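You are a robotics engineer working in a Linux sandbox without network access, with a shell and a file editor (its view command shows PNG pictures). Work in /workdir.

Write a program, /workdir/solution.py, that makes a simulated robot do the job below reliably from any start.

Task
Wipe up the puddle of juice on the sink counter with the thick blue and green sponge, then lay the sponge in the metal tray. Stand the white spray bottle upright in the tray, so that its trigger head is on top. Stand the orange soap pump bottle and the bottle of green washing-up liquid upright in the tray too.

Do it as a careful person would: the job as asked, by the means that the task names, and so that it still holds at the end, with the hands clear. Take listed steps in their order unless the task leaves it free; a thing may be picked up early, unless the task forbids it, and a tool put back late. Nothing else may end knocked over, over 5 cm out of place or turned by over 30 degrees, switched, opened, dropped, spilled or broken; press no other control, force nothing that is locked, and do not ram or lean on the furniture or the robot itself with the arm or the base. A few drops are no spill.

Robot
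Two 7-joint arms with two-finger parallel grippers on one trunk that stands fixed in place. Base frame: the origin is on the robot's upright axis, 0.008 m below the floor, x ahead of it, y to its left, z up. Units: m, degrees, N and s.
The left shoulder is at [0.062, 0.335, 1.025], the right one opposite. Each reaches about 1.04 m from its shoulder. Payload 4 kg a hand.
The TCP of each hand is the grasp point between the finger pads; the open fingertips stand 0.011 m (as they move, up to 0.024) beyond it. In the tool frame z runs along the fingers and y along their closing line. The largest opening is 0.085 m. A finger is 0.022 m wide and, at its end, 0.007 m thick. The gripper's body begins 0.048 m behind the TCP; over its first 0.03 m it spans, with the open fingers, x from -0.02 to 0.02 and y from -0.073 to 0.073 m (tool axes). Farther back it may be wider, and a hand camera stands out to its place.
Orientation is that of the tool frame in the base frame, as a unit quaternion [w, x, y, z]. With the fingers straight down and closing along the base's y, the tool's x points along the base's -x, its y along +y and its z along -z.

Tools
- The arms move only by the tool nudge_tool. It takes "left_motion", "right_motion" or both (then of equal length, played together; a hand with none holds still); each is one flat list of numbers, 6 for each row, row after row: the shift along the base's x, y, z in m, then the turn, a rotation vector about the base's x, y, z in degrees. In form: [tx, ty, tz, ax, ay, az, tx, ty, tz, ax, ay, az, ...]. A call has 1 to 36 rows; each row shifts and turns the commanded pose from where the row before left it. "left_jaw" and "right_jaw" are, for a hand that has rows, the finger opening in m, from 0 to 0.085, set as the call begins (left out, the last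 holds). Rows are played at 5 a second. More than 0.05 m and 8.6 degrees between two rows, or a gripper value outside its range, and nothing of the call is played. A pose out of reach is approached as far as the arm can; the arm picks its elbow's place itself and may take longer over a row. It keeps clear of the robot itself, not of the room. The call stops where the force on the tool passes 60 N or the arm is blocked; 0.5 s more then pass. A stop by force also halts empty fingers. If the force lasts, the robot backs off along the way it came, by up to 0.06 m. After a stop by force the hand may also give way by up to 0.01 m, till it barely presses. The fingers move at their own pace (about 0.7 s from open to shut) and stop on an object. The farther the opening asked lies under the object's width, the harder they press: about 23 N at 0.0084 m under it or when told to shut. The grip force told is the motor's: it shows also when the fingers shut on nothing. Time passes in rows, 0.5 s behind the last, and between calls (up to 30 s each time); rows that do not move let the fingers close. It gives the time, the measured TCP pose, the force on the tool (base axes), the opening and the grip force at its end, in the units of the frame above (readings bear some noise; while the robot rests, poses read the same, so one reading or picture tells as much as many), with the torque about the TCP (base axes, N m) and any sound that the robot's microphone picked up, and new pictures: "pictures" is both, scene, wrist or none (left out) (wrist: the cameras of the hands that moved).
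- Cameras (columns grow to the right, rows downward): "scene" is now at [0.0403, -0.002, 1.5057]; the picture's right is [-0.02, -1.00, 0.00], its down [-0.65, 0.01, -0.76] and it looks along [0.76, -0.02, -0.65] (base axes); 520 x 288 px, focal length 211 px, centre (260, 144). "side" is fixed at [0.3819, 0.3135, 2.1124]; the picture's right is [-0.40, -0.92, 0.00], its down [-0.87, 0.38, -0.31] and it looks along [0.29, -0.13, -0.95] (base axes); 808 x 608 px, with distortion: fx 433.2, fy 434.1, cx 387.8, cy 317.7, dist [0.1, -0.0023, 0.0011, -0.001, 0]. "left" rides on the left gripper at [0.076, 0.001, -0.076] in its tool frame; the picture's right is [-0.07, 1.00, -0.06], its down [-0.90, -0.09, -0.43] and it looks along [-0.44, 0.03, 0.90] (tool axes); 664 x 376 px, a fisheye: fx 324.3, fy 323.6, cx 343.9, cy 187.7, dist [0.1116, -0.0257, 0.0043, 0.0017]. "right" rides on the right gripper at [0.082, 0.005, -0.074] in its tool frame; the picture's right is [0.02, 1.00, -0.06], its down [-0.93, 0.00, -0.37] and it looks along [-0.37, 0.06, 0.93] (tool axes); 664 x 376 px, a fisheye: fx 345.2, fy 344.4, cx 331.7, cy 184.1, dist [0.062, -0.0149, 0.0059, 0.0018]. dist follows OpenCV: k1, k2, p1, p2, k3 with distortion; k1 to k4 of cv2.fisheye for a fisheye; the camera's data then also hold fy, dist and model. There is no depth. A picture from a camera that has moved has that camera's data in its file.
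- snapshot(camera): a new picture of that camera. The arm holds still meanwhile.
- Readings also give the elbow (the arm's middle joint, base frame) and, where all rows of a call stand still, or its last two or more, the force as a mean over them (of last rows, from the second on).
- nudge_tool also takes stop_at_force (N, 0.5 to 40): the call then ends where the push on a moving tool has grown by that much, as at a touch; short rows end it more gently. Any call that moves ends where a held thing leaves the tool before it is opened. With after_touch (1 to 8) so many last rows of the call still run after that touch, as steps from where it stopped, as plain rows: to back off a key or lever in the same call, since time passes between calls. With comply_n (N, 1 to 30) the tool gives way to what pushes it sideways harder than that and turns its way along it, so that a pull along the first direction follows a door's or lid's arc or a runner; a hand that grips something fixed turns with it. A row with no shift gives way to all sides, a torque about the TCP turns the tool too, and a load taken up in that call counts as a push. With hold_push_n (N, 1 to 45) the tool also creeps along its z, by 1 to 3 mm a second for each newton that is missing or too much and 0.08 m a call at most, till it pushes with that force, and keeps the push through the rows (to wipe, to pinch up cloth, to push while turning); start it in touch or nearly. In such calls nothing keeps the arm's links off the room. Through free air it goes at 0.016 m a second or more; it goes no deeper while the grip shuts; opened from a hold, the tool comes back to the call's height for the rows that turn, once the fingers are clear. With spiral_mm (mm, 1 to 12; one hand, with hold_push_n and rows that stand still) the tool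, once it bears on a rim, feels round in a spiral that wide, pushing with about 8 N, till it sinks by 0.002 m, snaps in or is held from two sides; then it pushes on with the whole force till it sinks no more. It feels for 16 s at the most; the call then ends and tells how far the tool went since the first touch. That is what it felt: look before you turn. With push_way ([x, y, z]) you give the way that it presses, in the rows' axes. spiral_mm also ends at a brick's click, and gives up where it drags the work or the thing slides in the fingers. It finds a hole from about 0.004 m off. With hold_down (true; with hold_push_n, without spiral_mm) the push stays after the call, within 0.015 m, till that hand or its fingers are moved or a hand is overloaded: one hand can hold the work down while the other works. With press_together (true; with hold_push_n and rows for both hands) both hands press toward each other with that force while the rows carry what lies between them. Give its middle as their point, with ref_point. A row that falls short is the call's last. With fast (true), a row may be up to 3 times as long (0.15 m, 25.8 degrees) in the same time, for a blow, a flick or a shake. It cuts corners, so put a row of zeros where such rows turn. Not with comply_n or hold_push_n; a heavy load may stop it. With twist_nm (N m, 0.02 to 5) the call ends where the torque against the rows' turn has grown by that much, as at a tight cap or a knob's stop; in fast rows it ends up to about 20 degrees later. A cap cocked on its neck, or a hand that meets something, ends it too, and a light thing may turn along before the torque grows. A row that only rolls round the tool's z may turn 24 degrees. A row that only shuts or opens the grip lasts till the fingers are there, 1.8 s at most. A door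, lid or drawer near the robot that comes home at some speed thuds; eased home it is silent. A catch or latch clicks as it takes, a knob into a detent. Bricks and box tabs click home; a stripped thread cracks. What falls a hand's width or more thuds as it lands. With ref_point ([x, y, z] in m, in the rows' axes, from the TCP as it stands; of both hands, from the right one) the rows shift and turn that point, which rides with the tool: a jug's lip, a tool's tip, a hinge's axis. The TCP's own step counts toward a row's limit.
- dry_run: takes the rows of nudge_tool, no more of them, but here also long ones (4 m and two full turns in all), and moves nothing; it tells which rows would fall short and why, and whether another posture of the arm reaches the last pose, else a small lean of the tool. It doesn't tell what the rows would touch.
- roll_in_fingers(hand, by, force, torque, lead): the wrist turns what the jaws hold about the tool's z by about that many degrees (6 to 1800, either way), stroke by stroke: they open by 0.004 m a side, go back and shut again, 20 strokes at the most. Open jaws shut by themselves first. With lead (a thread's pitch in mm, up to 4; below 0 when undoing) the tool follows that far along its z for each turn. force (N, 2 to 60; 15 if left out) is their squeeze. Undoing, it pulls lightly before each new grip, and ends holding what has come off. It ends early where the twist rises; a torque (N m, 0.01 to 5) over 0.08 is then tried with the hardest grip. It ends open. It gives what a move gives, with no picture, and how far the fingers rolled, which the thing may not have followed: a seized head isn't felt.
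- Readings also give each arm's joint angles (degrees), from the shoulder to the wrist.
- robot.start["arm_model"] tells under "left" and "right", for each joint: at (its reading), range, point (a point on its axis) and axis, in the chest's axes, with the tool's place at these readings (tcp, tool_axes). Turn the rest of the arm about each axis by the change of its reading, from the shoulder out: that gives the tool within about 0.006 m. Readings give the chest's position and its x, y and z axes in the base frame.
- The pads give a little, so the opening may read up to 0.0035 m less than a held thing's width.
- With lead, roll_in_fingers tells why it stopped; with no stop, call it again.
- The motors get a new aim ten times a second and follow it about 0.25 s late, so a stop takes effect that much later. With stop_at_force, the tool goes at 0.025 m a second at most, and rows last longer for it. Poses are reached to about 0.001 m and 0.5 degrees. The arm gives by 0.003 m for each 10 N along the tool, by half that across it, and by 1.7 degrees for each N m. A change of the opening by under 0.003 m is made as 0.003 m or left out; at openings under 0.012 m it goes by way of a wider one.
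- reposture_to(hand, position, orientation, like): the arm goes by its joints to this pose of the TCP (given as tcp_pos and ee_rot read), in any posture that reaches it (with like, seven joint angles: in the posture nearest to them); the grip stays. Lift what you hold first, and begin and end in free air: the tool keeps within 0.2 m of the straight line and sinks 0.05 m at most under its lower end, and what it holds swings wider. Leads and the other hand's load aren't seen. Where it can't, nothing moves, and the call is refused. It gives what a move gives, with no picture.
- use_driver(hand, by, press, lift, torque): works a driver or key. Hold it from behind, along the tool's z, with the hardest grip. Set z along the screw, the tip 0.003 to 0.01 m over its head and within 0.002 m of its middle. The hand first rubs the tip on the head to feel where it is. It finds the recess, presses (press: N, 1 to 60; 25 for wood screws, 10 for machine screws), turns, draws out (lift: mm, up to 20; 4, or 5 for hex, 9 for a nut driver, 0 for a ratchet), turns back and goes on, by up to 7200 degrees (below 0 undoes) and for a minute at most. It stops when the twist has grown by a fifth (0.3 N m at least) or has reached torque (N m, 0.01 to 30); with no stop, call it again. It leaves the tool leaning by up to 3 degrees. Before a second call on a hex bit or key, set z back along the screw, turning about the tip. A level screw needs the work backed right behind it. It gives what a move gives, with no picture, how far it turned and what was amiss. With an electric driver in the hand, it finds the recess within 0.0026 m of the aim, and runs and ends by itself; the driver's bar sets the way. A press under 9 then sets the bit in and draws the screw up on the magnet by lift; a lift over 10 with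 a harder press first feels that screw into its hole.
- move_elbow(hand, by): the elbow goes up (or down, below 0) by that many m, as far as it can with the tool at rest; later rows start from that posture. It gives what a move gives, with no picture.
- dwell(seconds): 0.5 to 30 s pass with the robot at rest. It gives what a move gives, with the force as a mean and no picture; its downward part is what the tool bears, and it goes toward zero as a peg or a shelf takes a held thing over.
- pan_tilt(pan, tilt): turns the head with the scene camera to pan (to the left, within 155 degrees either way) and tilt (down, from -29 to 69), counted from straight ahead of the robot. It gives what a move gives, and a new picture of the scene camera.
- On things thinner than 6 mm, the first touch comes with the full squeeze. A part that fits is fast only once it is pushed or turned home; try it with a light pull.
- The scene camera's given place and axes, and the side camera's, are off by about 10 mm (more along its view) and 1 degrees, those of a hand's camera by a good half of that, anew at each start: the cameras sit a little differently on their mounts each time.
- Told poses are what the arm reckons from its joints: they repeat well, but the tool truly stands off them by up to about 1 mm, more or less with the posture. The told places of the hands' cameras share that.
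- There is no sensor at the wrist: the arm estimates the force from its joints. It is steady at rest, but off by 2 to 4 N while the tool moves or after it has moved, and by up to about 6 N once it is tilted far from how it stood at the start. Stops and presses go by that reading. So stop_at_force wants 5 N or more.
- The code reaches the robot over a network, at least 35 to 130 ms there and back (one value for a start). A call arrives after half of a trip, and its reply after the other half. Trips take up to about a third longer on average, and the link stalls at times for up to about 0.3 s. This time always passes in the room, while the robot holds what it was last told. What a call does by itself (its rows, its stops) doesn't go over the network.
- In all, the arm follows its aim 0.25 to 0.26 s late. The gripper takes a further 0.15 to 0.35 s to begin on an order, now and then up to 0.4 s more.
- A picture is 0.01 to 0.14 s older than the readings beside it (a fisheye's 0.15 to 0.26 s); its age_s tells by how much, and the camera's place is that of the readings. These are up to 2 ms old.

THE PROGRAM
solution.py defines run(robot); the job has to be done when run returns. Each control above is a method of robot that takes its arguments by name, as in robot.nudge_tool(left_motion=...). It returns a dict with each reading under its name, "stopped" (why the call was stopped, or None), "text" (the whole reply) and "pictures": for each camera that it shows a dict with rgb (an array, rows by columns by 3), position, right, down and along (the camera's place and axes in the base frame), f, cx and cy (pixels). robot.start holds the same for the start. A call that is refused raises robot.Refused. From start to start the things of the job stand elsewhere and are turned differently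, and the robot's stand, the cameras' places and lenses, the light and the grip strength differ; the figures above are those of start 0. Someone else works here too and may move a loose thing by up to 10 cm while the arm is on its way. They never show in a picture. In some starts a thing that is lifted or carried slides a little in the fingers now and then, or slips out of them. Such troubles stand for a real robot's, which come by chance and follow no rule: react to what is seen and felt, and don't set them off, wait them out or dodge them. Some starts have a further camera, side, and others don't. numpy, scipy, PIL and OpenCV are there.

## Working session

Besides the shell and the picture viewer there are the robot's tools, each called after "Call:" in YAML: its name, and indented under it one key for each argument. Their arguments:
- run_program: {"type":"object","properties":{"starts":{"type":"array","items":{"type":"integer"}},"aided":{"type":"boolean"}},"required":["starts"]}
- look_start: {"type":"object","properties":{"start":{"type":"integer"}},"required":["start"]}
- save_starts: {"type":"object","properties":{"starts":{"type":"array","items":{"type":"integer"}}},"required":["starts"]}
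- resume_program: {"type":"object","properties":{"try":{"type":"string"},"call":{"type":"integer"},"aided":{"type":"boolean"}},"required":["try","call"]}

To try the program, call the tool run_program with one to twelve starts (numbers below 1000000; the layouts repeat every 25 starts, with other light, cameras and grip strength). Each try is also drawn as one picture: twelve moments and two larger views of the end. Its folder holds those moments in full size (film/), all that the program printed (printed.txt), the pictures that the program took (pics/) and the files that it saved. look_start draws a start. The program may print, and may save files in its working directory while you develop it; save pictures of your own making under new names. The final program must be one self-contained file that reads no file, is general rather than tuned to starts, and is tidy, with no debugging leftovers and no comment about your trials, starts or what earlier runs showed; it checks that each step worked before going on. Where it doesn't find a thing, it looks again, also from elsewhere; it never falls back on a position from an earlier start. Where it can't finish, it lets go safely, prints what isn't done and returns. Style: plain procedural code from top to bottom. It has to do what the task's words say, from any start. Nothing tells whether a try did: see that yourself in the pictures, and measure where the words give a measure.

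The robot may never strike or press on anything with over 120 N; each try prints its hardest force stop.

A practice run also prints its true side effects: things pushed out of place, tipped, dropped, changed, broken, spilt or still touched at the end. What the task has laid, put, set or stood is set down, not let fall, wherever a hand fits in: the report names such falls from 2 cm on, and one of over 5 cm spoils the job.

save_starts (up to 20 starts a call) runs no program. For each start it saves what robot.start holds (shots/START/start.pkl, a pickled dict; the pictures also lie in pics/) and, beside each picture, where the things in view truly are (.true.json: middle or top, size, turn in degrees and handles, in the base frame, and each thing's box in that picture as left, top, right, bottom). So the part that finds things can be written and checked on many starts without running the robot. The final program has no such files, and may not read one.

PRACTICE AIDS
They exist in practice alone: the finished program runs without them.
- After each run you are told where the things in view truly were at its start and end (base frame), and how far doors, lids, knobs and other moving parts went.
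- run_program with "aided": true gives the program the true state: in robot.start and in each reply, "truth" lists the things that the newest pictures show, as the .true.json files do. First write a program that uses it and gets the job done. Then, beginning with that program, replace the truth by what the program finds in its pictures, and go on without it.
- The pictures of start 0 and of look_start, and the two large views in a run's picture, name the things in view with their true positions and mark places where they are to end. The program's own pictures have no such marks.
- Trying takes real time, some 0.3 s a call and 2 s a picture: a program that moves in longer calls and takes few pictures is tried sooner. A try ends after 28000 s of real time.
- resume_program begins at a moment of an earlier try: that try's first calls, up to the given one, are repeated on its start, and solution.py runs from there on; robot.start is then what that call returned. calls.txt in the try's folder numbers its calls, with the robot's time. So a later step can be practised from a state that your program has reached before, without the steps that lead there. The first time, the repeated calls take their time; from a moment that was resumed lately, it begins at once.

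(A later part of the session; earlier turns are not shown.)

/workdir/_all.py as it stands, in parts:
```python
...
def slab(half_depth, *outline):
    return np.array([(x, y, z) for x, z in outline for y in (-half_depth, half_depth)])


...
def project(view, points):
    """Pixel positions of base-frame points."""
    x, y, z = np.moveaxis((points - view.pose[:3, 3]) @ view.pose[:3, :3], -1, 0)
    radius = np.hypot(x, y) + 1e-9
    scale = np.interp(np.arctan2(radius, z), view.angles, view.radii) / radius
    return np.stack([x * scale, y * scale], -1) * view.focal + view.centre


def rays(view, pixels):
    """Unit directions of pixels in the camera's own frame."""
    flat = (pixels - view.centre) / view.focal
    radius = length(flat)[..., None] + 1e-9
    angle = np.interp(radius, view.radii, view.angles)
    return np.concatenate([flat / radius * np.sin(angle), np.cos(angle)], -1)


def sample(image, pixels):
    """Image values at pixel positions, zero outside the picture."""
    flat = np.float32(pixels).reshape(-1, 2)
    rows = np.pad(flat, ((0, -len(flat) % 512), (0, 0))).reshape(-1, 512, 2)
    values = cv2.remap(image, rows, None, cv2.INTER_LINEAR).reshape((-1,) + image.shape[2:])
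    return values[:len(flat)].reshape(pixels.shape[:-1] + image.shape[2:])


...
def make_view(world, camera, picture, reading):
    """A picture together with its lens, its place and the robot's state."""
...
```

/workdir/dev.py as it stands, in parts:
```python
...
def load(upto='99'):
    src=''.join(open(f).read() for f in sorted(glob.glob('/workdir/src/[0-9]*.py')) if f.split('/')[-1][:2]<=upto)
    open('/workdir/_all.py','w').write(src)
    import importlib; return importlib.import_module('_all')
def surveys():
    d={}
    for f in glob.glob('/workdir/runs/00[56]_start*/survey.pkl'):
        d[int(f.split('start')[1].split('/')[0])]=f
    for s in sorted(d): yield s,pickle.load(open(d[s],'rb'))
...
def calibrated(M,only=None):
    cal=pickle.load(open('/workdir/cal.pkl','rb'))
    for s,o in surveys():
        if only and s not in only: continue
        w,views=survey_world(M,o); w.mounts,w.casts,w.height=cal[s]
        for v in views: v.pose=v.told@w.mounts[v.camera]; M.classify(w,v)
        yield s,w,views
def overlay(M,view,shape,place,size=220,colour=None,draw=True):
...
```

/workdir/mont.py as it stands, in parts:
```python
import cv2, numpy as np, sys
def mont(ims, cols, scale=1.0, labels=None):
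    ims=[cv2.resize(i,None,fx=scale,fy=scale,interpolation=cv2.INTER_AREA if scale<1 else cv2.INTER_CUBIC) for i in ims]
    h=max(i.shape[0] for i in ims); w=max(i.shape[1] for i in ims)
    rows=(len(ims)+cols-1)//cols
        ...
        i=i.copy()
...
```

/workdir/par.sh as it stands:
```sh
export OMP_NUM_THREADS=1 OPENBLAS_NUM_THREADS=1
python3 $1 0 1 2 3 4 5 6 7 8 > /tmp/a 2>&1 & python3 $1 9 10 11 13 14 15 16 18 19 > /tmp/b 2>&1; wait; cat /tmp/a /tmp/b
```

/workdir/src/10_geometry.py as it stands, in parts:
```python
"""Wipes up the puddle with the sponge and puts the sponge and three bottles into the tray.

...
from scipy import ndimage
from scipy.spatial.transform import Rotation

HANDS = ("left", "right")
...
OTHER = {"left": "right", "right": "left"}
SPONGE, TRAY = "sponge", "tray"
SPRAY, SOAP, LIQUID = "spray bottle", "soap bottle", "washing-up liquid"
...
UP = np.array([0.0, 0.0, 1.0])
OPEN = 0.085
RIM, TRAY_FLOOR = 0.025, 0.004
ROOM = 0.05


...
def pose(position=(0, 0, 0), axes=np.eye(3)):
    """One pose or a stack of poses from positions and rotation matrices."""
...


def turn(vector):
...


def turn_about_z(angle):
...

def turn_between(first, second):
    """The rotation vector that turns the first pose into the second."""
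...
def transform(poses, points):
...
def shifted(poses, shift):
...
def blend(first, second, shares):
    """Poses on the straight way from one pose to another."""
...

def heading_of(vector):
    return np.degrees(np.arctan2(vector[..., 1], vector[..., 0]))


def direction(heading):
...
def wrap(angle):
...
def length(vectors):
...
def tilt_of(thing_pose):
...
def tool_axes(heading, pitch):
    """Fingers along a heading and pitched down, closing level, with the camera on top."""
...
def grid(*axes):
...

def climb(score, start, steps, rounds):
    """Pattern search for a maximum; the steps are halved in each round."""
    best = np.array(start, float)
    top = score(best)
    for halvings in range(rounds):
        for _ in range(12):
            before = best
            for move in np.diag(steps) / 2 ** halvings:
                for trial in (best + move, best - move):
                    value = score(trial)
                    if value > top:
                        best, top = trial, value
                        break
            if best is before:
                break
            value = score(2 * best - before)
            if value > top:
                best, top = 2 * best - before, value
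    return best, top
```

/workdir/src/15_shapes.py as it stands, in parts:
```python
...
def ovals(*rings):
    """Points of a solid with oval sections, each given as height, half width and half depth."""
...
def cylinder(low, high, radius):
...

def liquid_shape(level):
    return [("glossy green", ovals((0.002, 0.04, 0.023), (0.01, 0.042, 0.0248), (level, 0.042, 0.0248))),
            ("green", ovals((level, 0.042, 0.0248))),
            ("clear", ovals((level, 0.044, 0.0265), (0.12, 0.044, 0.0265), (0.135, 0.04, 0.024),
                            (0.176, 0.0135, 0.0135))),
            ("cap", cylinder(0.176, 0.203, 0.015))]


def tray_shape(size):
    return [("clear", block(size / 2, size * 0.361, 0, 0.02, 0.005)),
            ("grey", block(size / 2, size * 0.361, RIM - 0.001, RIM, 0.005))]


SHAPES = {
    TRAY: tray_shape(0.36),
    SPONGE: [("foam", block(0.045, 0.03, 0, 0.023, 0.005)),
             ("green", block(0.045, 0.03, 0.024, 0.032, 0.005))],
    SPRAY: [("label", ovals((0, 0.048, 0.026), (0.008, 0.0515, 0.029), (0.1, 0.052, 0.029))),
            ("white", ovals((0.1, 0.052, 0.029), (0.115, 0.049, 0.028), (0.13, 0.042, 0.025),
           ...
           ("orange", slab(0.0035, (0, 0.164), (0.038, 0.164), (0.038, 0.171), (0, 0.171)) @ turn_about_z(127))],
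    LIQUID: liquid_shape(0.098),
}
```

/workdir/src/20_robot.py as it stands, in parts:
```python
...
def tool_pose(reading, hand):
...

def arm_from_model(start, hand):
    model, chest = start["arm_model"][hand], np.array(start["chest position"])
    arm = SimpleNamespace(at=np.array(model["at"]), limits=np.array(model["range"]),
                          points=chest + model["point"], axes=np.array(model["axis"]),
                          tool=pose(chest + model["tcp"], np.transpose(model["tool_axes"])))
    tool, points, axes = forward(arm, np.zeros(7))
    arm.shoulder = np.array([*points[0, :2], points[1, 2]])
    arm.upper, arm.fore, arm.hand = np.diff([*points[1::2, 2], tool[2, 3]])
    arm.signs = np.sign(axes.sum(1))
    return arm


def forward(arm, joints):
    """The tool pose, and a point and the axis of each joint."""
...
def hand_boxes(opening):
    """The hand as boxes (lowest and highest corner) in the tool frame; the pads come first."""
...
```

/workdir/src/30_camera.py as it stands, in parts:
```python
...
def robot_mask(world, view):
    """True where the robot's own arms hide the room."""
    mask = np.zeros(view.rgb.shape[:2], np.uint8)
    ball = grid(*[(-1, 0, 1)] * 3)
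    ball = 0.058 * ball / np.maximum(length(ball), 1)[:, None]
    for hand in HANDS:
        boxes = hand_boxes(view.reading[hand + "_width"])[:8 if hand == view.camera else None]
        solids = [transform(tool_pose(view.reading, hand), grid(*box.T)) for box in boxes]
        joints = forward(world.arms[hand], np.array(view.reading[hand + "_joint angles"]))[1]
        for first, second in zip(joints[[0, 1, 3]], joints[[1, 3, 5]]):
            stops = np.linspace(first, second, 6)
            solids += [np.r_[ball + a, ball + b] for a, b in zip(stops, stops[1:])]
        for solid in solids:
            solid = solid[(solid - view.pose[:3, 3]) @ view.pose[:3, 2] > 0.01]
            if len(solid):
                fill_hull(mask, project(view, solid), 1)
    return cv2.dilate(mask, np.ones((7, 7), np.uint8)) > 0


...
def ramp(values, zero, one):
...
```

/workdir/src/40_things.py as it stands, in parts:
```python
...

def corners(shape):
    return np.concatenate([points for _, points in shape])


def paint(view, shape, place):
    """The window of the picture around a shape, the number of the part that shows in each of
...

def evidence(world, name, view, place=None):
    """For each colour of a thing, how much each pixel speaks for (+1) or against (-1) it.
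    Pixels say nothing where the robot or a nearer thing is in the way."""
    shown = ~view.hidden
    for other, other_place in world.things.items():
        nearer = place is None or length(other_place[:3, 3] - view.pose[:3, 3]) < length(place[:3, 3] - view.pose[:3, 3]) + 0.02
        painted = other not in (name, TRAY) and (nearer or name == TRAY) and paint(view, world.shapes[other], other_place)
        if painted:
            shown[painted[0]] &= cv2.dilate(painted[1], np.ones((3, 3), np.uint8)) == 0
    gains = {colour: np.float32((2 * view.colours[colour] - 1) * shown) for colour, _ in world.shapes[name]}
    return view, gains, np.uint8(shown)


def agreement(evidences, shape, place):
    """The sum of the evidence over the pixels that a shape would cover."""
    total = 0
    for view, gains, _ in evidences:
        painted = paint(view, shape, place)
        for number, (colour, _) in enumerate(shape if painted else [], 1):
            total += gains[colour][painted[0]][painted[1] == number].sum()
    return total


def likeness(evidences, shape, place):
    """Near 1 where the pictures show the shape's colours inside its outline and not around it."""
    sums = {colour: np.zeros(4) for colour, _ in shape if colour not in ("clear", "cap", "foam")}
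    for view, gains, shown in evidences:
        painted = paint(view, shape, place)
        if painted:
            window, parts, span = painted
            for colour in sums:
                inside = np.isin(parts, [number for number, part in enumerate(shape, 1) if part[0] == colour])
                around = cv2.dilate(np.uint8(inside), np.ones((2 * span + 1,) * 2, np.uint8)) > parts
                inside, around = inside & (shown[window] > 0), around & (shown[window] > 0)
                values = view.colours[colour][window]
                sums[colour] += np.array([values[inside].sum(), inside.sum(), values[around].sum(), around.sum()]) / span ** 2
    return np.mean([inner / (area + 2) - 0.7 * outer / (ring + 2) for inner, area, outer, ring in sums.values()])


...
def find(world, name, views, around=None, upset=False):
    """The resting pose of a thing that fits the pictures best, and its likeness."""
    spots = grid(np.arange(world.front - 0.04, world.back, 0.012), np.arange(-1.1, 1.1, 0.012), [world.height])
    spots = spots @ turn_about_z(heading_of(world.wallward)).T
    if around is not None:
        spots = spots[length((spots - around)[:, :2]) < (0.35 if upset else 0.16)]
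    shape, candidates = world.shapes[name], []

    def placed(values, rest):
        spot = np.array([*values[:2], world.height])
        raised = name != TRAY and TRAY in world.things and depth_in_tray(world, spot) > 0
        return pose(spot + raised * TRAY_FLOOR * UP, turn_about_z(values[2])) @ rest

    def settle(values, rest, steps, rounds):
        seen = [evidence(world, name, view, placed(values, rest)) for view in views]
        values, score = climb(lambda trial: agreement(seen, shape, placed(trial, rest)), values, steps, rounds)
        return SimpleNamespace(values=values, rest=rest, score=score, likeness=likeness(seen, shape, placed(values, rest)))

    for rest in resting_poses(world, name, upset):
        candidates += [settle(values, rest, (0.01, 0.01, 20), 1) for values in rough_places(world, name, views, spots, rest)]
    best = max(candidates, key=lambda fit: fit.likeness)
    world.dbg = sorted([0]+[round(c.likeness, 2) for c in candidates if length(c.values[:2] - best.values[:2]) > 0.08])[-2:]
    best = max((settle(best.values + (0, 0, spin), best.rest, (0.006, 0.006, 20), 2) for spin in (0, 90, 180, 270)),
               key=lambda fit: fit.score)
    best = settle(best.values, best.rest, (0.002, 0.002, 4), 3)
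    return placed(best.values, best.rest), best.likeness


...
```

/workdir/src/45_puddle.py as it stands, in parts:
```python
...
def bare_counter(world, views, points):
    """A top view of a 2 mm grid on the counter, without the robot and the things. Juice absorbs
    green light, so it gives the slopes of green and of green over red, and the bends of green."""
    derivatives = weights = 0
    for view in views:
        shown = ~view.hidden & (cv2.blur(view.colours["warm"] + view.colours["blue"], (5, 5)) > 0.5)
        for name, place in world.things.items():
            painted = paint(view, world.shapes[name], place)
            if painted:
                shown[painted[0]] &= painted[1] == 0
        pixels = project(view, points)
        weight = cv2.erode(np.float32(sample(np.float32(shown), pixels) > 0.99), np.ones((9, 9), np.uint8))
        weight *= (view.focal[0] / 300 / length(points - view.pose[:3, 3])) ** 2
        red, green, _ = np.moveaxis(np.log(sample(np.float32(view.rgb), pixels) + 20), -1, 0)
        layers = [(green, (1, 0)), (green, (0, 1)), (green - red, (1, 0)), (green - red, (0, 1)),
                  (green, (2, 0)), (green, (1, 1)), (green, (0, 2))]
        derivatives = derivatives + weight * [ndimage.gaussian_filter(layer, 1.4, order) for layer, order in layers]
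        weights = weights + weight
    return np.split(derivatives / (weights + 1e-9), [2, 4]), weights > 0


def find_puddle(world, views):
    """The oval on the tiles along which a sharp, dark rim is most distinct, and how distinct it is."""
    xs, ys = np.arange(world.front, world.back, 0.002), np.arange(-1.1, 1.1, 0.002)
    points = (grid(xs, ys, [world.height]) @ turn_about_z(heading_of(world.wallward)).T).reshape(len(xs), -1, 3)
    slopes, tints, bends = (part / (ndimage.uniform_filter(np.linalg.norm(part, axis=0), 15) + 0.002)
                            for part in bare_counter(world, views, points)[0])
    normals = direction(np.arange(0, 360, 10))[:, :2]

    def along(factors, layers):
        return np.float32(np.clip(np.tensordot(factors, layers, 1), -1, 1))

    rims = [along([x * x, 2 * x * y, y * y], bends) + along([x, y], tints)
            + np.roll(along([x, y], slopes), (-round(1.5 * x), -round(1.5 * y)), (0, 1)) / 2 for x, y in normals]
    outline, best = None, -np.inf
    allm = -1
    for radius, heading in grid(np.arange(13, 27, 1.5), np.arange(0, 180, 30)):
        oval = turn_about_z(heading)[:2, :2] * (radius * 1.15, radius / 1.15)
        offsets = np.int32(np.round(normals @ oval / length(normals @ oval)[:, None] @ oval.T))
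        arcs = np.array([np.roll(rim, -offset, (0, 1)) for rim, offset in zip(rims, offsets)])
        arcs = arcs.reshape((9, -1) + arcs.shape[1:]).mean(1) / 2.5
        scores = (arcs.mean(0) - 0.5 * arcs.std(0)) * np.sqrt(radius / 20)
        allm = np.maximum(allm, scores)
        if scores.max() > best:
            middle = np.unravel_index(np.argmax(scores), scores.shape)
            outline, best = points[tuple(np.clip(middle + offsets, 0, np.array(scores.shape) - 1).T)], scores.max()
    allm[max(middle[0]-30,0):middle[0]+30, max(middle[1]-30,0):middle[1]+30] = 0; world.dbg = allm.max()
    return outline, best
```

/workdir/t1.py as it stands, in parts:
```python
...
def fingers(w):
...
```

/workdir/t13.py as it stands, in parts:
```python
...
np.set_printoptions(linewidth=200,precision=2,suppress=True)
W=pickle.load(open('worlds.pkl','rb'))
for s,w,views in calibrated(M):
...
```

```bash
cd /workdir && python3 - <<'EOF'
s=open('src/10_geometry.py').read()
s=s.replace('''OPEN = 0.085
RIM, TRAY_FLOOR = 0.025, 0.004
ROOM = 0.05
''','''OPEN = 0.085                    # widest opening of the fingers
RIM, TRAY_FLOOR = 0.025, 0.004  # heights of the tray above the counter
LIFT = 0.046                    # height above the counter at which things are carried
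HOVER = 0.1                     # distance from which the hand looks at a thing before it closes in
ROOM = 0.05                     # clearance beyond which more is of no use
''')
s=s.replace('''def heading_of(vector):''','''def steps(path, shift=0.04, spin=8):
    """Poses along a path, no more than this shift and turn apart."""
    result = [[path[0]]]
    for first, second in zip(path, path[1:]):
        count = int(np.ceil(max(length((second - first)[:3, 3]) / shift, length(turn_between(first, second)) / spin)))
        if count:
            result.append(blend(first, second, np.arange(1, count + 1) / count))
    return np.concatenate(result)


def backed(poses, distance):
    """Tool poses drawn back along the fingers."""
    return poses @ pose(-distance * UP)


def heading_of(vector):''')
s=s.replace("def climb(score, start, steps, rounds):\n    \"\"\"Pattern search for a maximum; the steps are halved in each round.\"\"\"","def climb(score, start, strides, rounds):\n    \"\"\"Pattern search for a maximum; the strides are halved in each round.\"\"\"").replace("np.diag(steps)","np.diag(strides)")
open('src/10_geometry.py','w').write(s)

s=open('src/15_shapes.py').read()
i=s.index('def liquid_shape'); j=s.index('def tray_shape')
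s=s[:i]+s[j:]
s=s.replace('''    LIQUID: liquid_shape(0.098),
}''','''    LIQUID: [("glossy green", ovals((0, 0.04, 0.023), (0.01, 0.042, 0.0248), (0.099, 0.042, 0.0248))),
             ("green", ovals((0.099, 0.042, 0.0248))),
             ("clear", ovals((0.099, 0.044, 0.0265), (0.12, 0.044, 0.0265), (0.135, 0.04, 0.024),
                             (0.176, 0.0135, 0.0135))),
             ("cap", cylinder(0.176, 0.203, 0.015))],
}


def corners(shape):
    return np.concatenate([points for _, points in shape])


def filled(shape, spacing=0.013):
    """Points that fill a shape."""
    shares = np.linspace(0, 1, 15)[:, None, None, None]
    points = np.concatenate([(part + shares * (part[:, None] - part)).reshape(-1, 3) for _, part in shape])
    return points[np.unique(np.round(points / spacing) @ [1, 1e3, 1e6], return_index=True)[1]]


BULK = {name: filled(shape) for name, shape in SHAPES.items() if name != TRAY}
BOXES = {name: np.array([(part.min(0), part.max(0)) for _, part in shape]) for name, shape in SHAPES.items()}''')
open('src/15_shapes.py','w').write(s)

s=open('src/35_counter.py').read()
s+='''

def counter_spots(world, spacing, overhang=0.0):
    """A grid of points on the counter, in rows along the wall."""
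    xs = np.arange(world.front - overhang, world.back, spacing)
    spots = grid(xs, np.arange(-1.1, 1.1, spacing), [world.height]) @ turn_about_z(heading_of(world.wallward)).T
    return spots.reshape(len(xs), -1, 3)
'''
open('src/35_counter.py','w').write(s)

s=open('src/40_things.py').read()
s=s.replace('''def corners(shape):
    return np.concatenate([points for _, points in shape])


''','')
i=s.index('def evidence'); j=s.index('def agreement')
s=s[:i]+'''def in_sight(world, view, names):
    """True where neither the robot nor one of these things is in the way."""
    shown = ~view.hidden
    for name in names:
        painted = paint(view, world.shapes[name], world.things[name])
        if painted:
            shown[painted[0]] &= cv2.dilate(painted[1], np.ones((3, 3), np.uint8)) == 0
    return shown


def evidence(world, name, view, place=None):
    """For each colour of a thing, how much each pixel speaks for (+1) or against (-1) it.
    Pixels say nothing where the robot or a nearer thing is in the way."""
    limit = np.inf if place is None or name == TRAY else length((place - view.pose)[:2, 3]) + 0.02
    shown = in_sight(world, view, [other for other, at in world.things.items()
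                                   if other not in (name, TRAY) and length((at - view.pose)[:2, 3]) < limit])
    return view, {colour: np.float32((2 * view.colours[colour] - 1) * shown) for colour, _ in world.shapes[name]}, shown


'''+s[j:]
s=s.replace("inside & (shown[window] > 0), around & (shown[window] > 0)","inside & shown[window], around & shown[window]")
s=s.replace('''    spots = grid(np.arange(world.front - 0.04, world.back, 0.012), np.arange(-1.1, 1.1, 0.012), [world.height])
    spots = spots @ turn_about_z(heading_of(world.wallward)).T
''','''    spots = counter_spots(world, 0.012, 0.04).reshape(-1, 3)
''')
s=s.replace("def settle(values, rest, steps, rounds)","def settle(values, rest, strides, rounds)").replace("values, steps, rounds)","values, strides, rounds)")
s+='''

def find_clutter(world, views):
    """Points on pale things that stand on the counter and aren't part of the job, like the paper
    towel. High up the wall looks pale too, so there only what rises from such a point counts."""
    points = counter_spots(world, 0.02)[:, :, None] + UP * np.arange(0.03, 0.34, 0.025)[:, None]
    pale, count, low = True, 0, False
    for view in views:
        pixels, eye = project(view, points), view.pose[:3, 3]
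        shown = sample(np.float32(in_sight(world, view, world.things)), pixels) > 0.99
        behind = eye + (points - eye) * ((world.height - eye[2]) / (points[..., 2:] - eye[2]))
        pale &= ~shown | (sample(view.colours["white"], pixels) > 0.3)
        low |= shown & (behind @ world.wallward < world.back - 0.02)
        count += shown
    solid = pale & (count > 1)
    rooted = solid & low
    for level in range(1, points.shape[2]):
        rooted[..., level] |= solid[..., level] & ndimage.binary_dilation(rooted[..., level - 1])
    return points[rooted]
'''
open('src/40_things.py','w').write(s)

s=open('src/45_puddle.py').read()
i=s.index('        shown = ~view.hidden &'); j=s.index('        pixels = project')
s=s[:i]+'''        shown = in_sight(world, view, world.things)
        shown &= cv2.blur(view.colours["warm"] + view.colours["blue"], (5, 5)) > 0.5
'''+s[j:]
i=s.index('    xs, ys ='); j=s.index('    slopes, tints')
s=s[:i]+'    points = counter_spots(world, 0.002)\n'+s[j:]
s=s.replace("    allm = -1\n","").replace("        allm = np.maximum(allm, scores)\n","")
s=''.join(l for l in s.splitlines(True) if 'allm' not in l)
open('src/45_puddle.py','w').write(s)
EOF
cat > t14.py <<'EOF'
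from dev import *; M=load(); from _all import *
ims=[];W=pickle.load(open('worlds.pkl','rb'))
for s,w,views in calibrated(M):
    w=W[s]; t=time.time(); w.clutter=c=find_clutter(w,views[2:]); print(s,len(c),end=' | ')
    g=grid(np.arange(w.back+0.02,w.front-0.02,-0.004),np.arange(1.1,-1.1,-0.004),[w.height])@turn_about_z(heading_of(w.wallward)).T
    acc=0;Wt=0
    for vw in views[2:]:
        px=project(vw,g); k=sample(np.float32(~vw.hidden),px)[:,None]; acc=acc+k*sample(vw.rgb,px); Wt=Wt+k
    im=np.ascontiguousarray((acc/(Wt+1e-6)).reshape(-1,550,3)[...,::-1].astype(np.uint8))
    for p in sorted((c@turn_about_z(heading_of(w.wallward))).tolist(),key=lambda p:p[2]):
        h=(p[2]-w.height)/0.33; cv2.circle(im,(int((1.1-p[1])/0.004),int((w.back+0.02-p[0])/0.004)),2,(0,int(255*(1-h)),int(255*h)),-1)
    cv2.putText(im,str(s),(5,20),0,0.7,(0,255,255),2); ims.append(im)
pickle.dump(W,open('worlds.pkl','wb'))
cv2.imwrite('v/e.png',mont(ims,3,1))
EOF
python3 t14.py
```

```text
0 1667 | 1 1818 | 2 2666 | 3 1847 | 4 2537 | 5 1571 | 6 956 | 7 1936 | 8 1482 | 9 1337 | 10 2006 | 11 1680 | 13 1492 | 14 3469 | 15 1847 | 16 1674 | 18 1721 | 19 1541 | 
```

View /workdir/v/e.png

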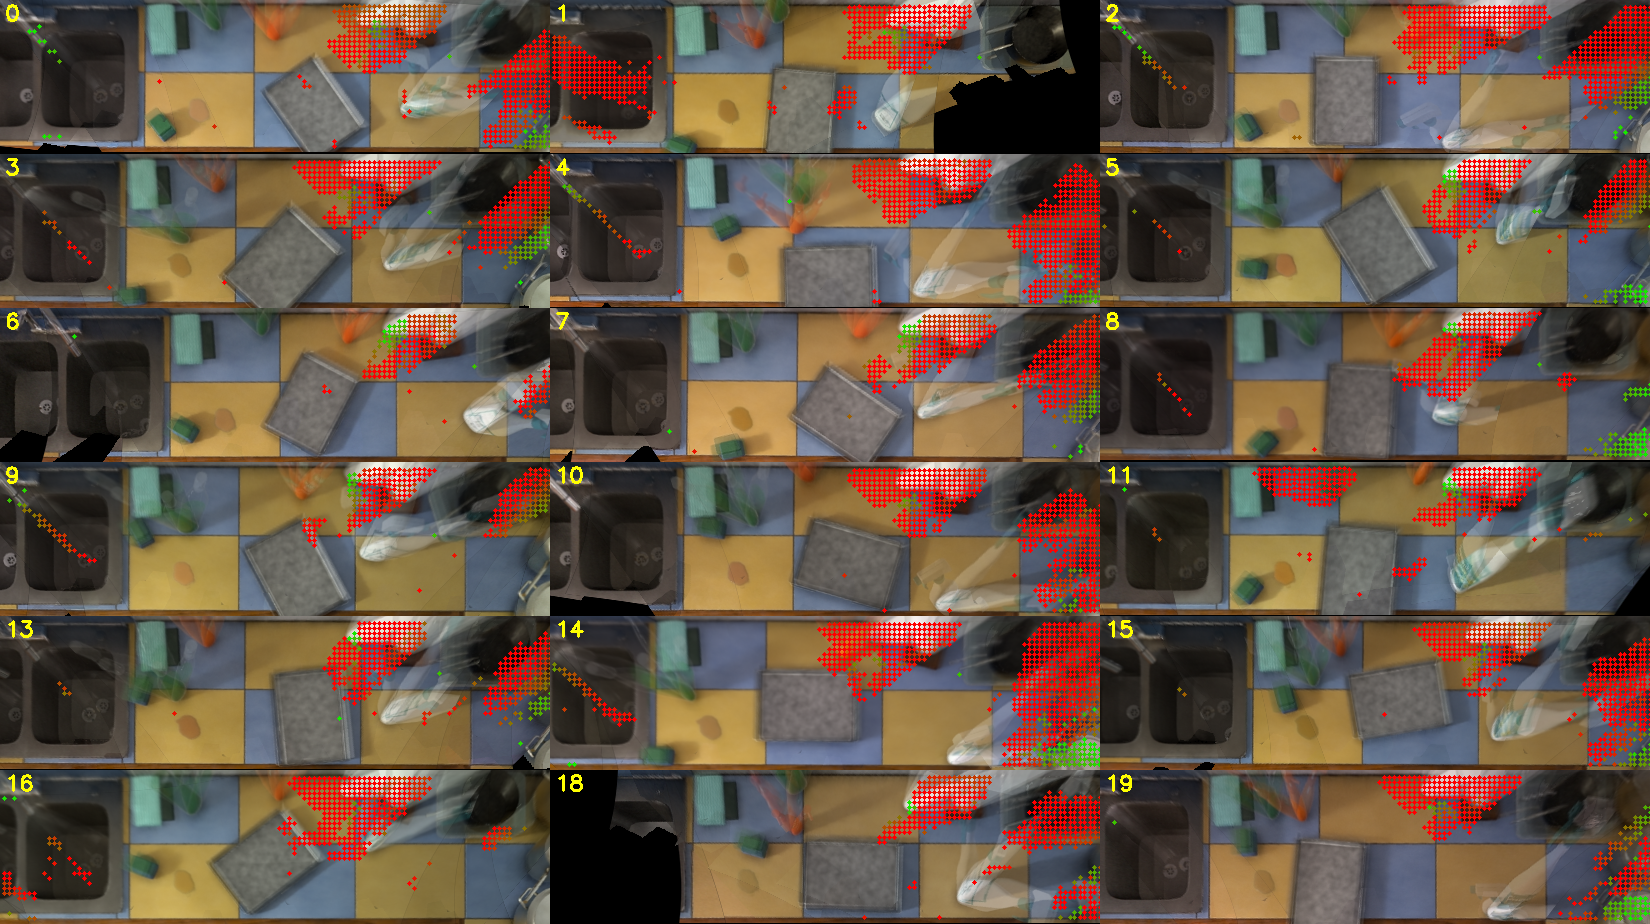

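```bash
cd /workdir && cat > t15.py <<'EOF'
from dev import *; M=load(); from _all import *
np.set_printoptions(precision=3,suppress=True)
W=pickle.load(open('worlds.pkl','rb')); w=W[0]
def V(n):
    j=json.load(open(f'runs/002_start0/pics/{n}_right.json')); j['rgb']=cv2.imread(f'runs/002_start0/pics/{n}_right.png')[...,::-1]
    return make_view(w,'right',j,None)
def tri(obs):
    A=0;b=0
    for n,p in obs.items():
        v=V(n); d=v.pose[:3,:3]@rays(v,np.array(p)/0.9); P=np.eye(3)-np.outer(d,d); A=A+P; b=b+P@v.pose[:3,3]
    x=np.linalg.solve(A,b); return x-[0,0,w.height],[np.round(project(V(n),x)*0.9-p) for n,p in obs.items()]
print('tip',tri({'014':(172,133),'016':(124,250),'018':(146,163),'019':(27,248)}))
print('post',tri({'016':(234,70),'018':(241,5)}))
print('roll bottom',tri({'018':(240,152),'019':(128,184),'016':(228,238)}))
print('base corner',tri({'018':(215,178),'019':(137,217),'016':(201,266)}))
print('pot',tri({'021':(329,67),'019':(490,98)}))
print('handle',tri({'014':(321,131),'019':(232,152),'021':(138,196),'018':(308,151)}))
print(w.back,w.wallward)
TOW=[("white",cylinder(0.02,0.3,0.043)),("clear",cylinder(0.3,0.33,0.012)),("white",slab(0.002,(0,0.3),(0.06,0.3),(0.22,0.04),(0.21,0.02),(0,0.06))+(0,0.0,0))]
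EOF
python3 t15.py
```

```text
tip (array([ 1.018, -0.218,  0.007]), [array([-1., -1.]), array([ 1., -2.]), array([ 0., -0.]), array([1., 5.])])
post (array([ 1.002, -0.431,  0.309]), [array([0., 0.]), array([-1., -0.])])
roll bottom (array([ 0.999, -0.417,  0.037]), [array([-2., -2.]), array([1., 4.]), array([ 3., -2.])])
base corner (array([ 0.895, -0.382,  0.045]), [array([ 1., -1.]), array([1., 5.]), array([ 1., -3.])])
pot (array([ 0.57 , -1.838, -0.057]), [array([-1., -1.]), array([1., 1.])])
handle (array([ 0.903, -0.545,  0.084]), [array([-0.,  4.]), array([-15.,   0.]), array([ 9., -6.]), array([ 5., -1.])])
1.0680000000000018 [0.993 0.122 0.   ]
```

```bash
cd /workdir && python3 - <<'EOF'
s=open('src/40_things.py').read()
s=s[:s.index('\n\ndef find_clutter')]
open('src/40_things.py','w').write(s)
s=open('src/10_geometry.py').read()
s=s.replace('SPONGE, TRAY = "sponge", "tray"','SPONGE, TRAY, TOWEL = "sponge", "tray", "paper towel"')
open('src/10_geometry.py','w').write(s)
s=open('src/15_shapes.py').read()
s=s.replace('''    SPONGE: [("foam"''','''    TOWEL: [("white", cylinder(0.02, 0.28, 0.038)),
            ("white", slab(0.008, (0, 0.28), (0.075, 0.28), (0.16, 0.125), (0.03, 0.1))),
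            ("white", slab(0.008, (0.16, 0.125), (0.215, 0.02), (0.205, 0.005), (0.03, 0.1))),
            ("clear", cylinder(0, 0.02, 0.08)),
            ("clear", cylinder(0.28, 0.312, 0.012))],
    SPONGE: [("foam"''')
open('src/15_shapes.py','w').write(s)
EOF
cat > t14.py <<'EOF'
from dev import *; M=load(); from _all import *
ims=[];W=pickle.load(open('worlds.pkl','rb'))
for s,w,views in calibrated(M):
    w=W[s]; w.shapes={**SHAPES,TRAY:w.shapes[TRAY]}; w.things.pop(TOWEL,0); p,q=find(w,TOWEL,views[2:]); w.things[TOWEL]=p
    print(s,round(q,2),w.dbg[-1],round(w.back-p[:3,3]@w.wallward,3),round(np.cross(w.wallward,p[:3,3]-w.puddle.mean(0))[2],3),round(heading_of(p[:3,0])-heading_of(w.wallward)))
    if s<9: ims+=[overlay(M,views[i],SHAPES[TOWEL],p,200) for i in (2,3,5)]
pickle.dump(W,open('worlds.pkl','wb'))
cv2.imwrite('v/e.png',mont(ims,9,1))
EOF
python3 t14.py
```

```text
0 0.53 0.38 0.103 -0.842 83
1 0.58 0.49 0.12 -0.837 76
2 0.58 0.44 0.11 -0.854 76
3 0.57 0.44 0.118 -0.845 75
4 0.61 0.45 0.118 -0.848 70
5 0.56 0.47 0.116 -0.845 77
6 0.58 0.47 0.111 -0.842 80
7 0.54 0.46 0.114 -0.85 80
8 0.56 0.47 0.104 -0.842 80
9 0.57 0.43 0.115 -0.854 70
10 0.52 0.46 0.111 -0.848 82
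11 0.61 0.45 0.107 -0.85 82
13 0.54 0.46 0.111 -0.841 80
14 0.6 0.47 0.113 -0.855 76
15 0.58 0.43 0.109 -0.849 84
16 0.54 0.49 0.111 -0.843 77
18 0.55 0.41 0.119 -0.838 92
19 0.49 0.41 0.106 -0.849 81
```

View /workdir/v/e.png

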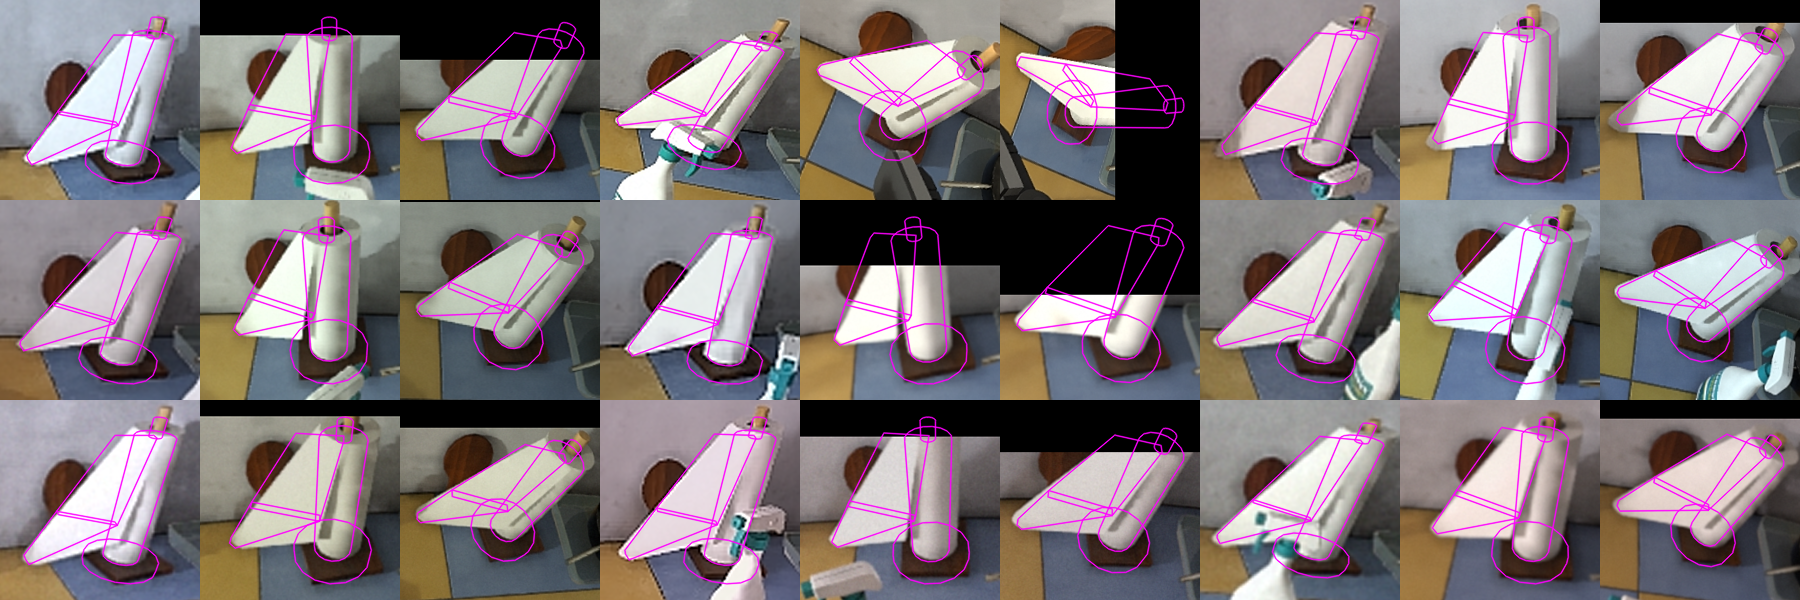

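```bash
cd /workdir && sed -i 's/cylinder(0.02, 0.28, 0.038)/cylinder(0.02, 0.28, 0.046)/' src/15_shapes.py
cat > src/50_room.py <<'EOF'


# ---------------------------------------------------------------- reach and room

def wrist_and_elbow(arm, poses):
    """Where they are for these tool poses if the elbow is held high."""
    wrist = poses[..., :3, 3] - arm.hand * poses[..., :3, 2]
    span = length(wrist - arm.shoulder)[..., None]
    line = (wrist - arm.shoulder) / span
    rise = UP - line * line[..., 2:]
    back = (span ** 2 + arm.fore ** 2 - arm.upper ** 2) / (2 * span)
    return wrist, wrist - back * line + np.sqrt(np.maximum(arm.fore ** 2 - back ** 2, 0)) * rise / length(rise)[..., None]


def strain(arm, poses):
    """How awkward tool poses are for an arm; infinite if they are out of reach."""
    wrist, elbow = wrist_and_elbow(arm, poses)
    bend = np.degrees(np.arccos(np.clip(np.sum((wrist - elbow) * poses[..., :3, 2], -1) / arm.fore, -1, 1)))
    span = length(wrist - arm.shoulder)
    slack = arm.upper + arm.fore - span
    cost = ramp(slack, 0.06, 0.008) ** 2 + ramp(span, 0.42, 0.27) ** 2 + ramp(bend, 70, 112) ** 2
    return np.where((slack > 0.008) & (span > 0.27) & (bend < 112), cost, np.inf)


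def track(arm, joints, path):
    """The joint angles at the end of a path and points along the forearm on the way, if the
    joints always move as little as they can. None if the arm can't follow."""
    forearms = []
    for target in path:
        for _ in range(8):
            tool, points, axes = forward(arm, joints)
            miss = np.r_[(target - tool)[:3, 3], np.radians(turn_between(tool, target))]
            if length(miss) < 0.004:
                break
            slopes = np.r_[np.cross(axes, tool[:3, 3] - points).T, axes.T]
            change = np.degrees(slopes.T @ np.linalg.solve(slopes @ slopes.T + 1e-5 * np.eye(6), miss))
            joints = np.clip(joints + change / max(1, length(change) / 20), *(arm.limits + (3, -3)).T)
        else:
            return None
        forearms.append(np.linspace(points[3], points[5], 6))
    return joints, np.array(forearms)


def obstacles(world, without=None, rim=True):
    """Points of the things on the counter."""
    points = [transform(place, BULK[name]) for name, place in world.things.items() if name not in (TRAY, without)]
    if rim:
        outline = corners(world.shapes[TRAY])[-12:] - 0.01 * UP
        points.append(transform(world.things[TRAY], np.concatenate(np.linspace(outline, np.roll(outline, 1, 0), 20))))
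    return np.concatenate(points)


def gaps(world, boxes, poses, points):
    """For each pose of some boxes, their distance to the nearest point or the wall, up to ROOM."""
    local = transform(np.linalg.inv(poses), points)
    near = ((local > boxes.min((0, 1)) - ROOM) & (local < boxes.max((0, 1)) + ROOM)).all(-1)
    local = local[near][:, None]
    distances = length(np.maximum(np.maximum(boxes[:, 0] - local, local - boxes[:, 1]), 0)).min(1)
    result = np.minimum(world.back + 0.01 - extent(boxes, poses, world.wallward), ROOM)
    np.minimum.at(result, np.nonzero(near)[0], distances)
    return result


def extent(boxes, poses, way):
    """For each pose of some boxes, how far they reach in a direction."""
    return (boxes * (way @ poses[:, :3, :3])[:, None, None]).max(2).sum(2).max(1) + poses[:, :3, 3] @ way


def cramp(gap):
    """The cost of passing something at this distance."""
    return 3 * (1 - np.maximum(gap, 0) / ROOM) ** 3 + 20 * ramp(gap, 0.008, 0)


def forearm_cramp(world, forearms, points):
    distances, _ = cKDTree(points).query(forearms, distance_upper_bound=2 * ROOM)
    distances = np.minimum(distances, np.maximum(forearms[..., 2] - world.height,
                                                 world.front - 0.05 - forearms @ world.wallward))
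    return cramp(np.minimum(distances.min(1) - 0.048, ROOM))


def hand_cramp(world, hand, poses, opening, points):
    """The cost of having the hand and forearm at these poses; infinite if they meet the counter."""
    boxes = hand_boxes(opening)
    forearms = np.linspace(*wrist_and_elbow(world.arms[hand], poses), 6, axis=1)
    cost = cramp(gaps(world, boxes, poses, points)) + forearm_cramp(world, forearms, points)
    return np.where(-extent(boxes, poses, -UP) > world.height + 0.001, cost, np.inf)


def best_path(world, hand, joints, paths, cost_along, points):
    """The cheapest of these paths that the arm can follow, with its cost and last joint angles."""
    options = []
    for path in map(steps, paths):
        costs = cost_along(path)
        options.append((costs.max() + costs.mean() + length(np.diff(path[:, :3, 3], axis=0)).sum(), path))
    best = SimpleNamespace(cost=np.inf, path=None, joints=joints)
    for cost, path in sorted(options, key=lambda option: option[0]):
        tracked = cost < best.cost and track(world.arms[hand], joints, path)
        if tracked:
            cost += forearm_cramp(world, tracked[1], points).max()
            if cost < best.cost:
                best = SimpleNamespace(cost=cost, path=path, joints=tracked[0])
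    return best


def plan_route(world, hand, joints, start, goal, opening):
    """A way for the empty hand, if need be over the things."""
    arm, points = world.arms[hand], obstacles(world)

    def raised(place, height):
        reach = wrist_and_elbow(arm, place)[0] + height * UP - arm.shoulder
        excess = max(1 - (arm.upper + arm.fore - 0.03) / length(reach), 0) * (height > 0)
        return shifted(place, height * UP - excess * reach)

    paths = [[start, raised(start, first), raised(goal, second), goal]
             for first, second in grid(*[(0,) if end[2, 3] > world.height + 0.42 else (0, 0.1, 0.25)
                                         for end in (start, goal)])]
    return best_path(world, hand, joints, paths, lambda path: hand_cramp(world, hand, path, opening, points), points)
EOF
sed -i 's/^from scipy.spatial.transform import Rotation/from scipy.spatial import cKDTree\nfrom scipy.spatial.transform import Rotation/' src/10_geometry.py
cat > src/55_plan.py <<'EOF'


# ---------------------------------------------------------------- planning to move a thing

def grasps(point, headings, pitches, width, opening, cost, skews=((0, 0, 0),)):
    """Ways to pinch a thing at a point of its own frame. With a skew the hand comes turned by
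    that much, and the thing turns into line as the fingers close."""
    result = []
    for heading, pitch, roll in grid(headings, pitches, (0, 180)):
        axes = tool_axes(heading, pitch) @ turn_about_z(roll)
        result += [SimpleNamespace(arrival=backed(pose(point, turn(skew) @ axes), 0.008),
                                   grip=backed(pose(point, axes), 0.008), width=width, opening=opening,
                                   cost=cost + 0.6 * (roll > 0)) for skew in skews if pitch < 90 or roll == 0]
    return result


# The fingers stay clear of the trigger and the pump; headings count from the nozzle or the spout.
GRASPS = {
    SPONGE: [grasp for lean in (0, 8, 16, 24, 32) for grasp in grasps(
        (0, 0, 0.024), (0, 180), (60, 70, 80, 90), 0.048, OPEN, lean / 25, {(lean, 0, 0), (-lean, 0, 0)})],
    SPRAY: (grasps((0, 0, 0.252), [0], range(10, 91, 10), 0.024, 0.07, 0)
            + grasps((0, 0, 0.252), [180], range(50, 91, 10), 0.024, 0.07, 0)
            + grasps((0.01, 0, 0.254), [180], range(10, 41, 10), 0.024, 0.07, 0.2)
            + grasps((0, 0, 0.197), range(-30, 31, 15), [8], 0.029, 0.075, 0.1)
            + grasps((0, 0, 0.196), (-45, 45), [8], 0.029, 0.075, 0.3)
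            + grasps((0, 0, 0.185), (-105, -90, -75, -60, 60, 75, 90, 105), [10], 0.036, 0.07, 0.8)),
    SOAP: (grasps((0, 0, 0.13), np.arange(0, 360, 15) - 127, [12], 0.026, 0.075, 0.2)
           + grasps((0, 0, 0.13), np.arange(-105, 106, 15) - 127, [20], 0.026, 0.075, 0)
           + grasps((0, 0, 0.13), np.arange(-75, 76, 15) - 127, [32], 0.026, 0.075, 0)
           + grasps((0, 0, 0.13), np.arange(-30, 31, 15) - 127, (45, 60), 0.026, 0.075, 0.2)),
    LIQUID: grasps((0, 0, 0.19), range(0, 360, 15), (12, 22, 35, 50, 70), 0.031, 0.075, 0),
}


def at_level(name, place, height):
    """The pose shifted so that the thing's lowest point is at this height."""
    return shifted(place, (height - transform(place, corners(SHAPES[name]))[:, 2].min()) * UP)


def upright(place):
    """The pose with the least turn that brings the thing's top up."""
    axis = np.cross(place[:3, 2], UP)
    return pose(place[:3, 3], turn(axis / (length(axis) + 1e-9) * tilt_of(place)) @ place[:3, :3])


def make_goals(poses, costs, sweep=((0, 0, 0),)):
    """Where a thing may go and at what cost; the sweep is a way that it has to slide from there."""
    return SimpleNamespace(poses=poses, costs=costs, sweep=pose(sweep))


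def tray_goals(world, name, corner):
    """Upright poses near one corner of the tray."""
    table = grid(np.arange(0, 360, 15), (0.024, 0.045, 0.08, 0.12), (0.024, 0.045))
    spins, insets = turn_about_z(table[:, 0]), table[:, 1:]
    footprints = (SHAPES[name][0][1] @ np.swapaxes(spins, 1, 2)).max(1)[:, :2]
    spots = corner * (corners(world.shapes[TRAY]).max(0)[:2] - footprints - insets)
    poses = world.things[TRAY] @ pose(np.c_[spots, np.full(len(spots), TRAY_FLOOR)], spins)
    depth = poses[:, :3, 3] @ world.wallward - world.front
    return make_goals(poses, 6 * insets.sum(1) + (3 * depth if name == SPONGE else 5 * ramp(depth, 0.02, -0.03)))


def plan_carry(world, hold, joints, tool, goals):
    """The way from this tool pose to the best of the goals, for a thing in the hand."""
    arm, place = world.arms[hold.hand], tool @ np.linalg.inv(hold.grip)
    points, things = obstacles(world, hold.name), obstacles(world, hold.name, rim=False)

    def crowding(tools, opening):
        return (hand_cramp(world, hold.hand, tools, opening, points)
                + cramp(gaps(world, BOXES[hold.name], tools @ np.linalg.inv(hold.grip), things)))

    def carried(thing_pose, height=LIFT):
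        return shifted(thing_pose, (world.height + height - thing_pose[2, 3]) * UP)

    ends = goals.poses[:, None] @ goals.sweep @ hold.grip
    ends = np.concatenate([ends, backed(ends[:, -1:], 0.06)], 1)
    spins = wrap(heading_of(goals.poses[:, :3, 0]) - heading_of(upright(place)[:3, 0]))
    costs = goals.costs + np.maximum(strain(arm, ends), strain(arm, shifted(ends[:, :1], LIFT * UP))).max(1)
    costs += abs(spins) / 300
    totals = np.full(len(costs), np.inf)
    for index in np.argsort(costs)[:60]:
        if costs[index] < np.sort(totals)[:3].max():
            totals[index] = costs[index] + crowding(ends[index], hold.width + 0.025).max()
    best = SimpleNamespace(cost=np.inf)
    for index in np.argsort(totals)[:3]:
        if totals[index] >= best.cost:
            break
        start, goal = [place, carried(upright(place))], carried(goals.poses[index])
        if tilt_of(place) > 30:
            shares = np.linspace(0, 1, 7)[1:]
            start = [place] + [at_level(hold.name, pose(swung[:3, 3], spin @ swung[:3, :3]), world.height + 0.01)
                               for swung, spin in zip(blend(place, upright(place), shares), turn_about_z(shares * spins[index]))]
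            start.append(carried(start[-1]))
        middle, way = blend(start[-1], goal, [0.5])[0], heading_of((goal - start[-1])[:3, 3])
        inward = -0.12 * direction(heading_of(middle[:3, 3] - arm.shoulder))
        detours = [[]]
        if crowding(steps([start[-1], goal]) @ hold.grip, hold.width).max() > 0.1:
            detours += [[shifted(middle, aside * direction(way + 90))] for aside in (-0.16, -0.07, 0.07, 0.16)]
            detours += [[shifted(start[-1], inward)], [shifted(goal, inward)],
                        [carried(start[-1], 0.07), carried(goal, 0.07)]]
        carry = best_path(world, hold.hand, joints, [np.array(start + via + [goal]) @ hold.grip for via in detours],
                          lambda path: crowding(path[min(2, len(path) - 1):], hold.width), points)
        if carry.cost + totals[index] < best.cost and track(arm, carry.joints, steps([goal @ hold.grip, *ends[index]])):
            best = SimpleNamespace(cost=carry.cost + totals[index], path=carry.path, goal=goals.poses[index])
    return best


def plan_pick(world, name, goals, hands=HANDS):
    """The best hand and grasp for bringing a thing to one of the goals, and the way there."""
    place, points, options = world.things[name], obstacles(world, name), []
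    arrivals = place @ np.array([grasp.arrival for grasp in GRASPS[name]])
    for hand in hands:
        arm, now = world.arms[hand], tool_pose(world.reading, hand)
        stations = np.stack([arrivals, backed(arrivals, HOVER), shifted(arrivals, LIFT * UP)], 1)
        for grasp, tools, cost in zip(GRASPS[name], stations, strain(arm, stations).max(1)):
            if np.isfinite(cost):
                cost += (grasp.cost + hand_cramp(world, hand, tools[:2], grasp.opening, points).max()
                         + length(turn_between(now, tools[0])) / 200)
                least = np.min(goals.costs + strain(arm, goals.poses @ grasp.grip))
                options.append((cost + least, cost, hand, grasp, tools[0]))
    best, found = SimpleNamespace(cost=np.inf), 0
    for bound, cost, hand, grasp, arrival in sorted(options, key=lambda option: option[0])[:16]:
        if bound + 1 + 0.3 * found >= best.cost:
            break
        route = plan_route(world, hand, joint_angles(world.reading, hand), tool_pose(world.reading, hand),
                           backed(arrival, HOVER), grasp.opening)
        closed_in = route.path is not None and track(world.arms[hand], route.joints, steps([route.path[-1], arrival]))
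        if closed_in:
            hold = SimpleNamespace(name=name, hand=hand, grip=grasp.grip, width=grasp.width)
            carry = plan_carry(world, hold, closed_in[0], arrival, goals)
            found += np.isfinite(carry.cost)
            if cost + route.cost + carry.cost < best.cost:
                best = SimpleNamespace(cost=cost + route.cost + carry.cost, hold=hold, opening=grasp.opening,
                                       route=route.path, arrival=arrival, goal=carry.goal, dbg=(cost, route.cost, carry.cost), carry=carry)
    return best


def choose_corner(world, names, later):
    """Which of these things goes into which corner of the tray now, so that the later ones fit too."""
    choices = []
    for name in names:
        for corner in TRAY_CORNERS:
            plan = plan_pick(world, name, tray_goals(world, name, corner))
            if plan.cost < HOPELESS:
                after = SimpleNamespace(**dict(vars(world), things={**world.things, name: plan.goal}))
                rest = [min(min(plan_pick(after, other, tray_goals(after, other, free)).cost
                                for free in TRAY_CORNERS if free != corner), HOPELESS) for other in later if other != name]
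                choices.append((plan.cost + sum(rest), name, corner))
    if not choices:
        raise RuntimeError("there is no safe way to bring the " + names[0] + " into the tray")
    return min(choices)[1:]
EOF
python3 - <<'EOF'
s=open('/workdir/src/10_geometry.py').read()
s=s.replace('''ROOM = 0.05                     # clearance beyond which more is of no use
''','''ROOM = 0.05                     # clearance beyond which more is of no use
HOPELESS = 25                   # cost from which on a plan is given up
TRAY_CORNERS = ((1, 1), (1, -1), (-1, 1), (-1, -1))
''')
open('/workdir/src/10_geometry.py','w').write(s)
s=open('/workdir/src/20_robot.py').read()
s=s.replace('''def arm_from_model''','''def joint_angles(reading, hand):
    return np.array(reading[hand + "_joint angles"])


def arm_from_model''')
open('/workdir/src/20_robot.py','w').write(s)
s=open('/workdir/src/30_camera.py').read()
s=s.replace('np.array(view.reading[hand + "_joint angles"])','joint_angles(view.reading, hand)')
open('/workdir/src/30_camera.py','w').write(s)
EOF
cat > t16.py <<'EOF'
from dev import *; M=load(); from _all import *
W=pickle.load(open('worlds.pkl','rb')); S=list(map(int,sys.argv[1:]))
def desc(p):
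    if not np.isfinite(p.cost): return 'NONE'
    g=p.hold.grip; return '%s %s az%4.0f p%2.0f h%.3f %.1f(%.1f %.1f %.1f)'%(p.hold.name[:4],p.hold.hand[0],heading_of(g[:3,2]+g[:3,0]*1e-3),np.degrees(np.arcsin(-g[2,2])),g[2,3],p.cost,*p.dbg)
for s,o in surveys():
    if s not in S: continue
    w=W[s]; w.reading=o[2]; t=time.time(); line=f'{s:2d}'
    left=[SPONGE,SPRAY,SOAP,LIQUID]
    while left:
        names=left[:1] if len(left)>2 else left
        try: n,c=choose_corner(w,names,left if len(left)<4 else [SPRAY])
        except RuntimeError as e: line+=' | FAIL '+names[0]; left.remove(names[0]); continue
        p=plan_pick(w,n,tray_goals(w,n,c)); w.things[n]=p.goal; left.remove(n); line+=' | '+desc(p)
    print(line,round(time.time()-t),flush=True)
EOF
bash par.sh t16.py
```

```text
Still running in the background as job /tmp/bash_jobs.1000/61657d802aed (pid 2530).
```

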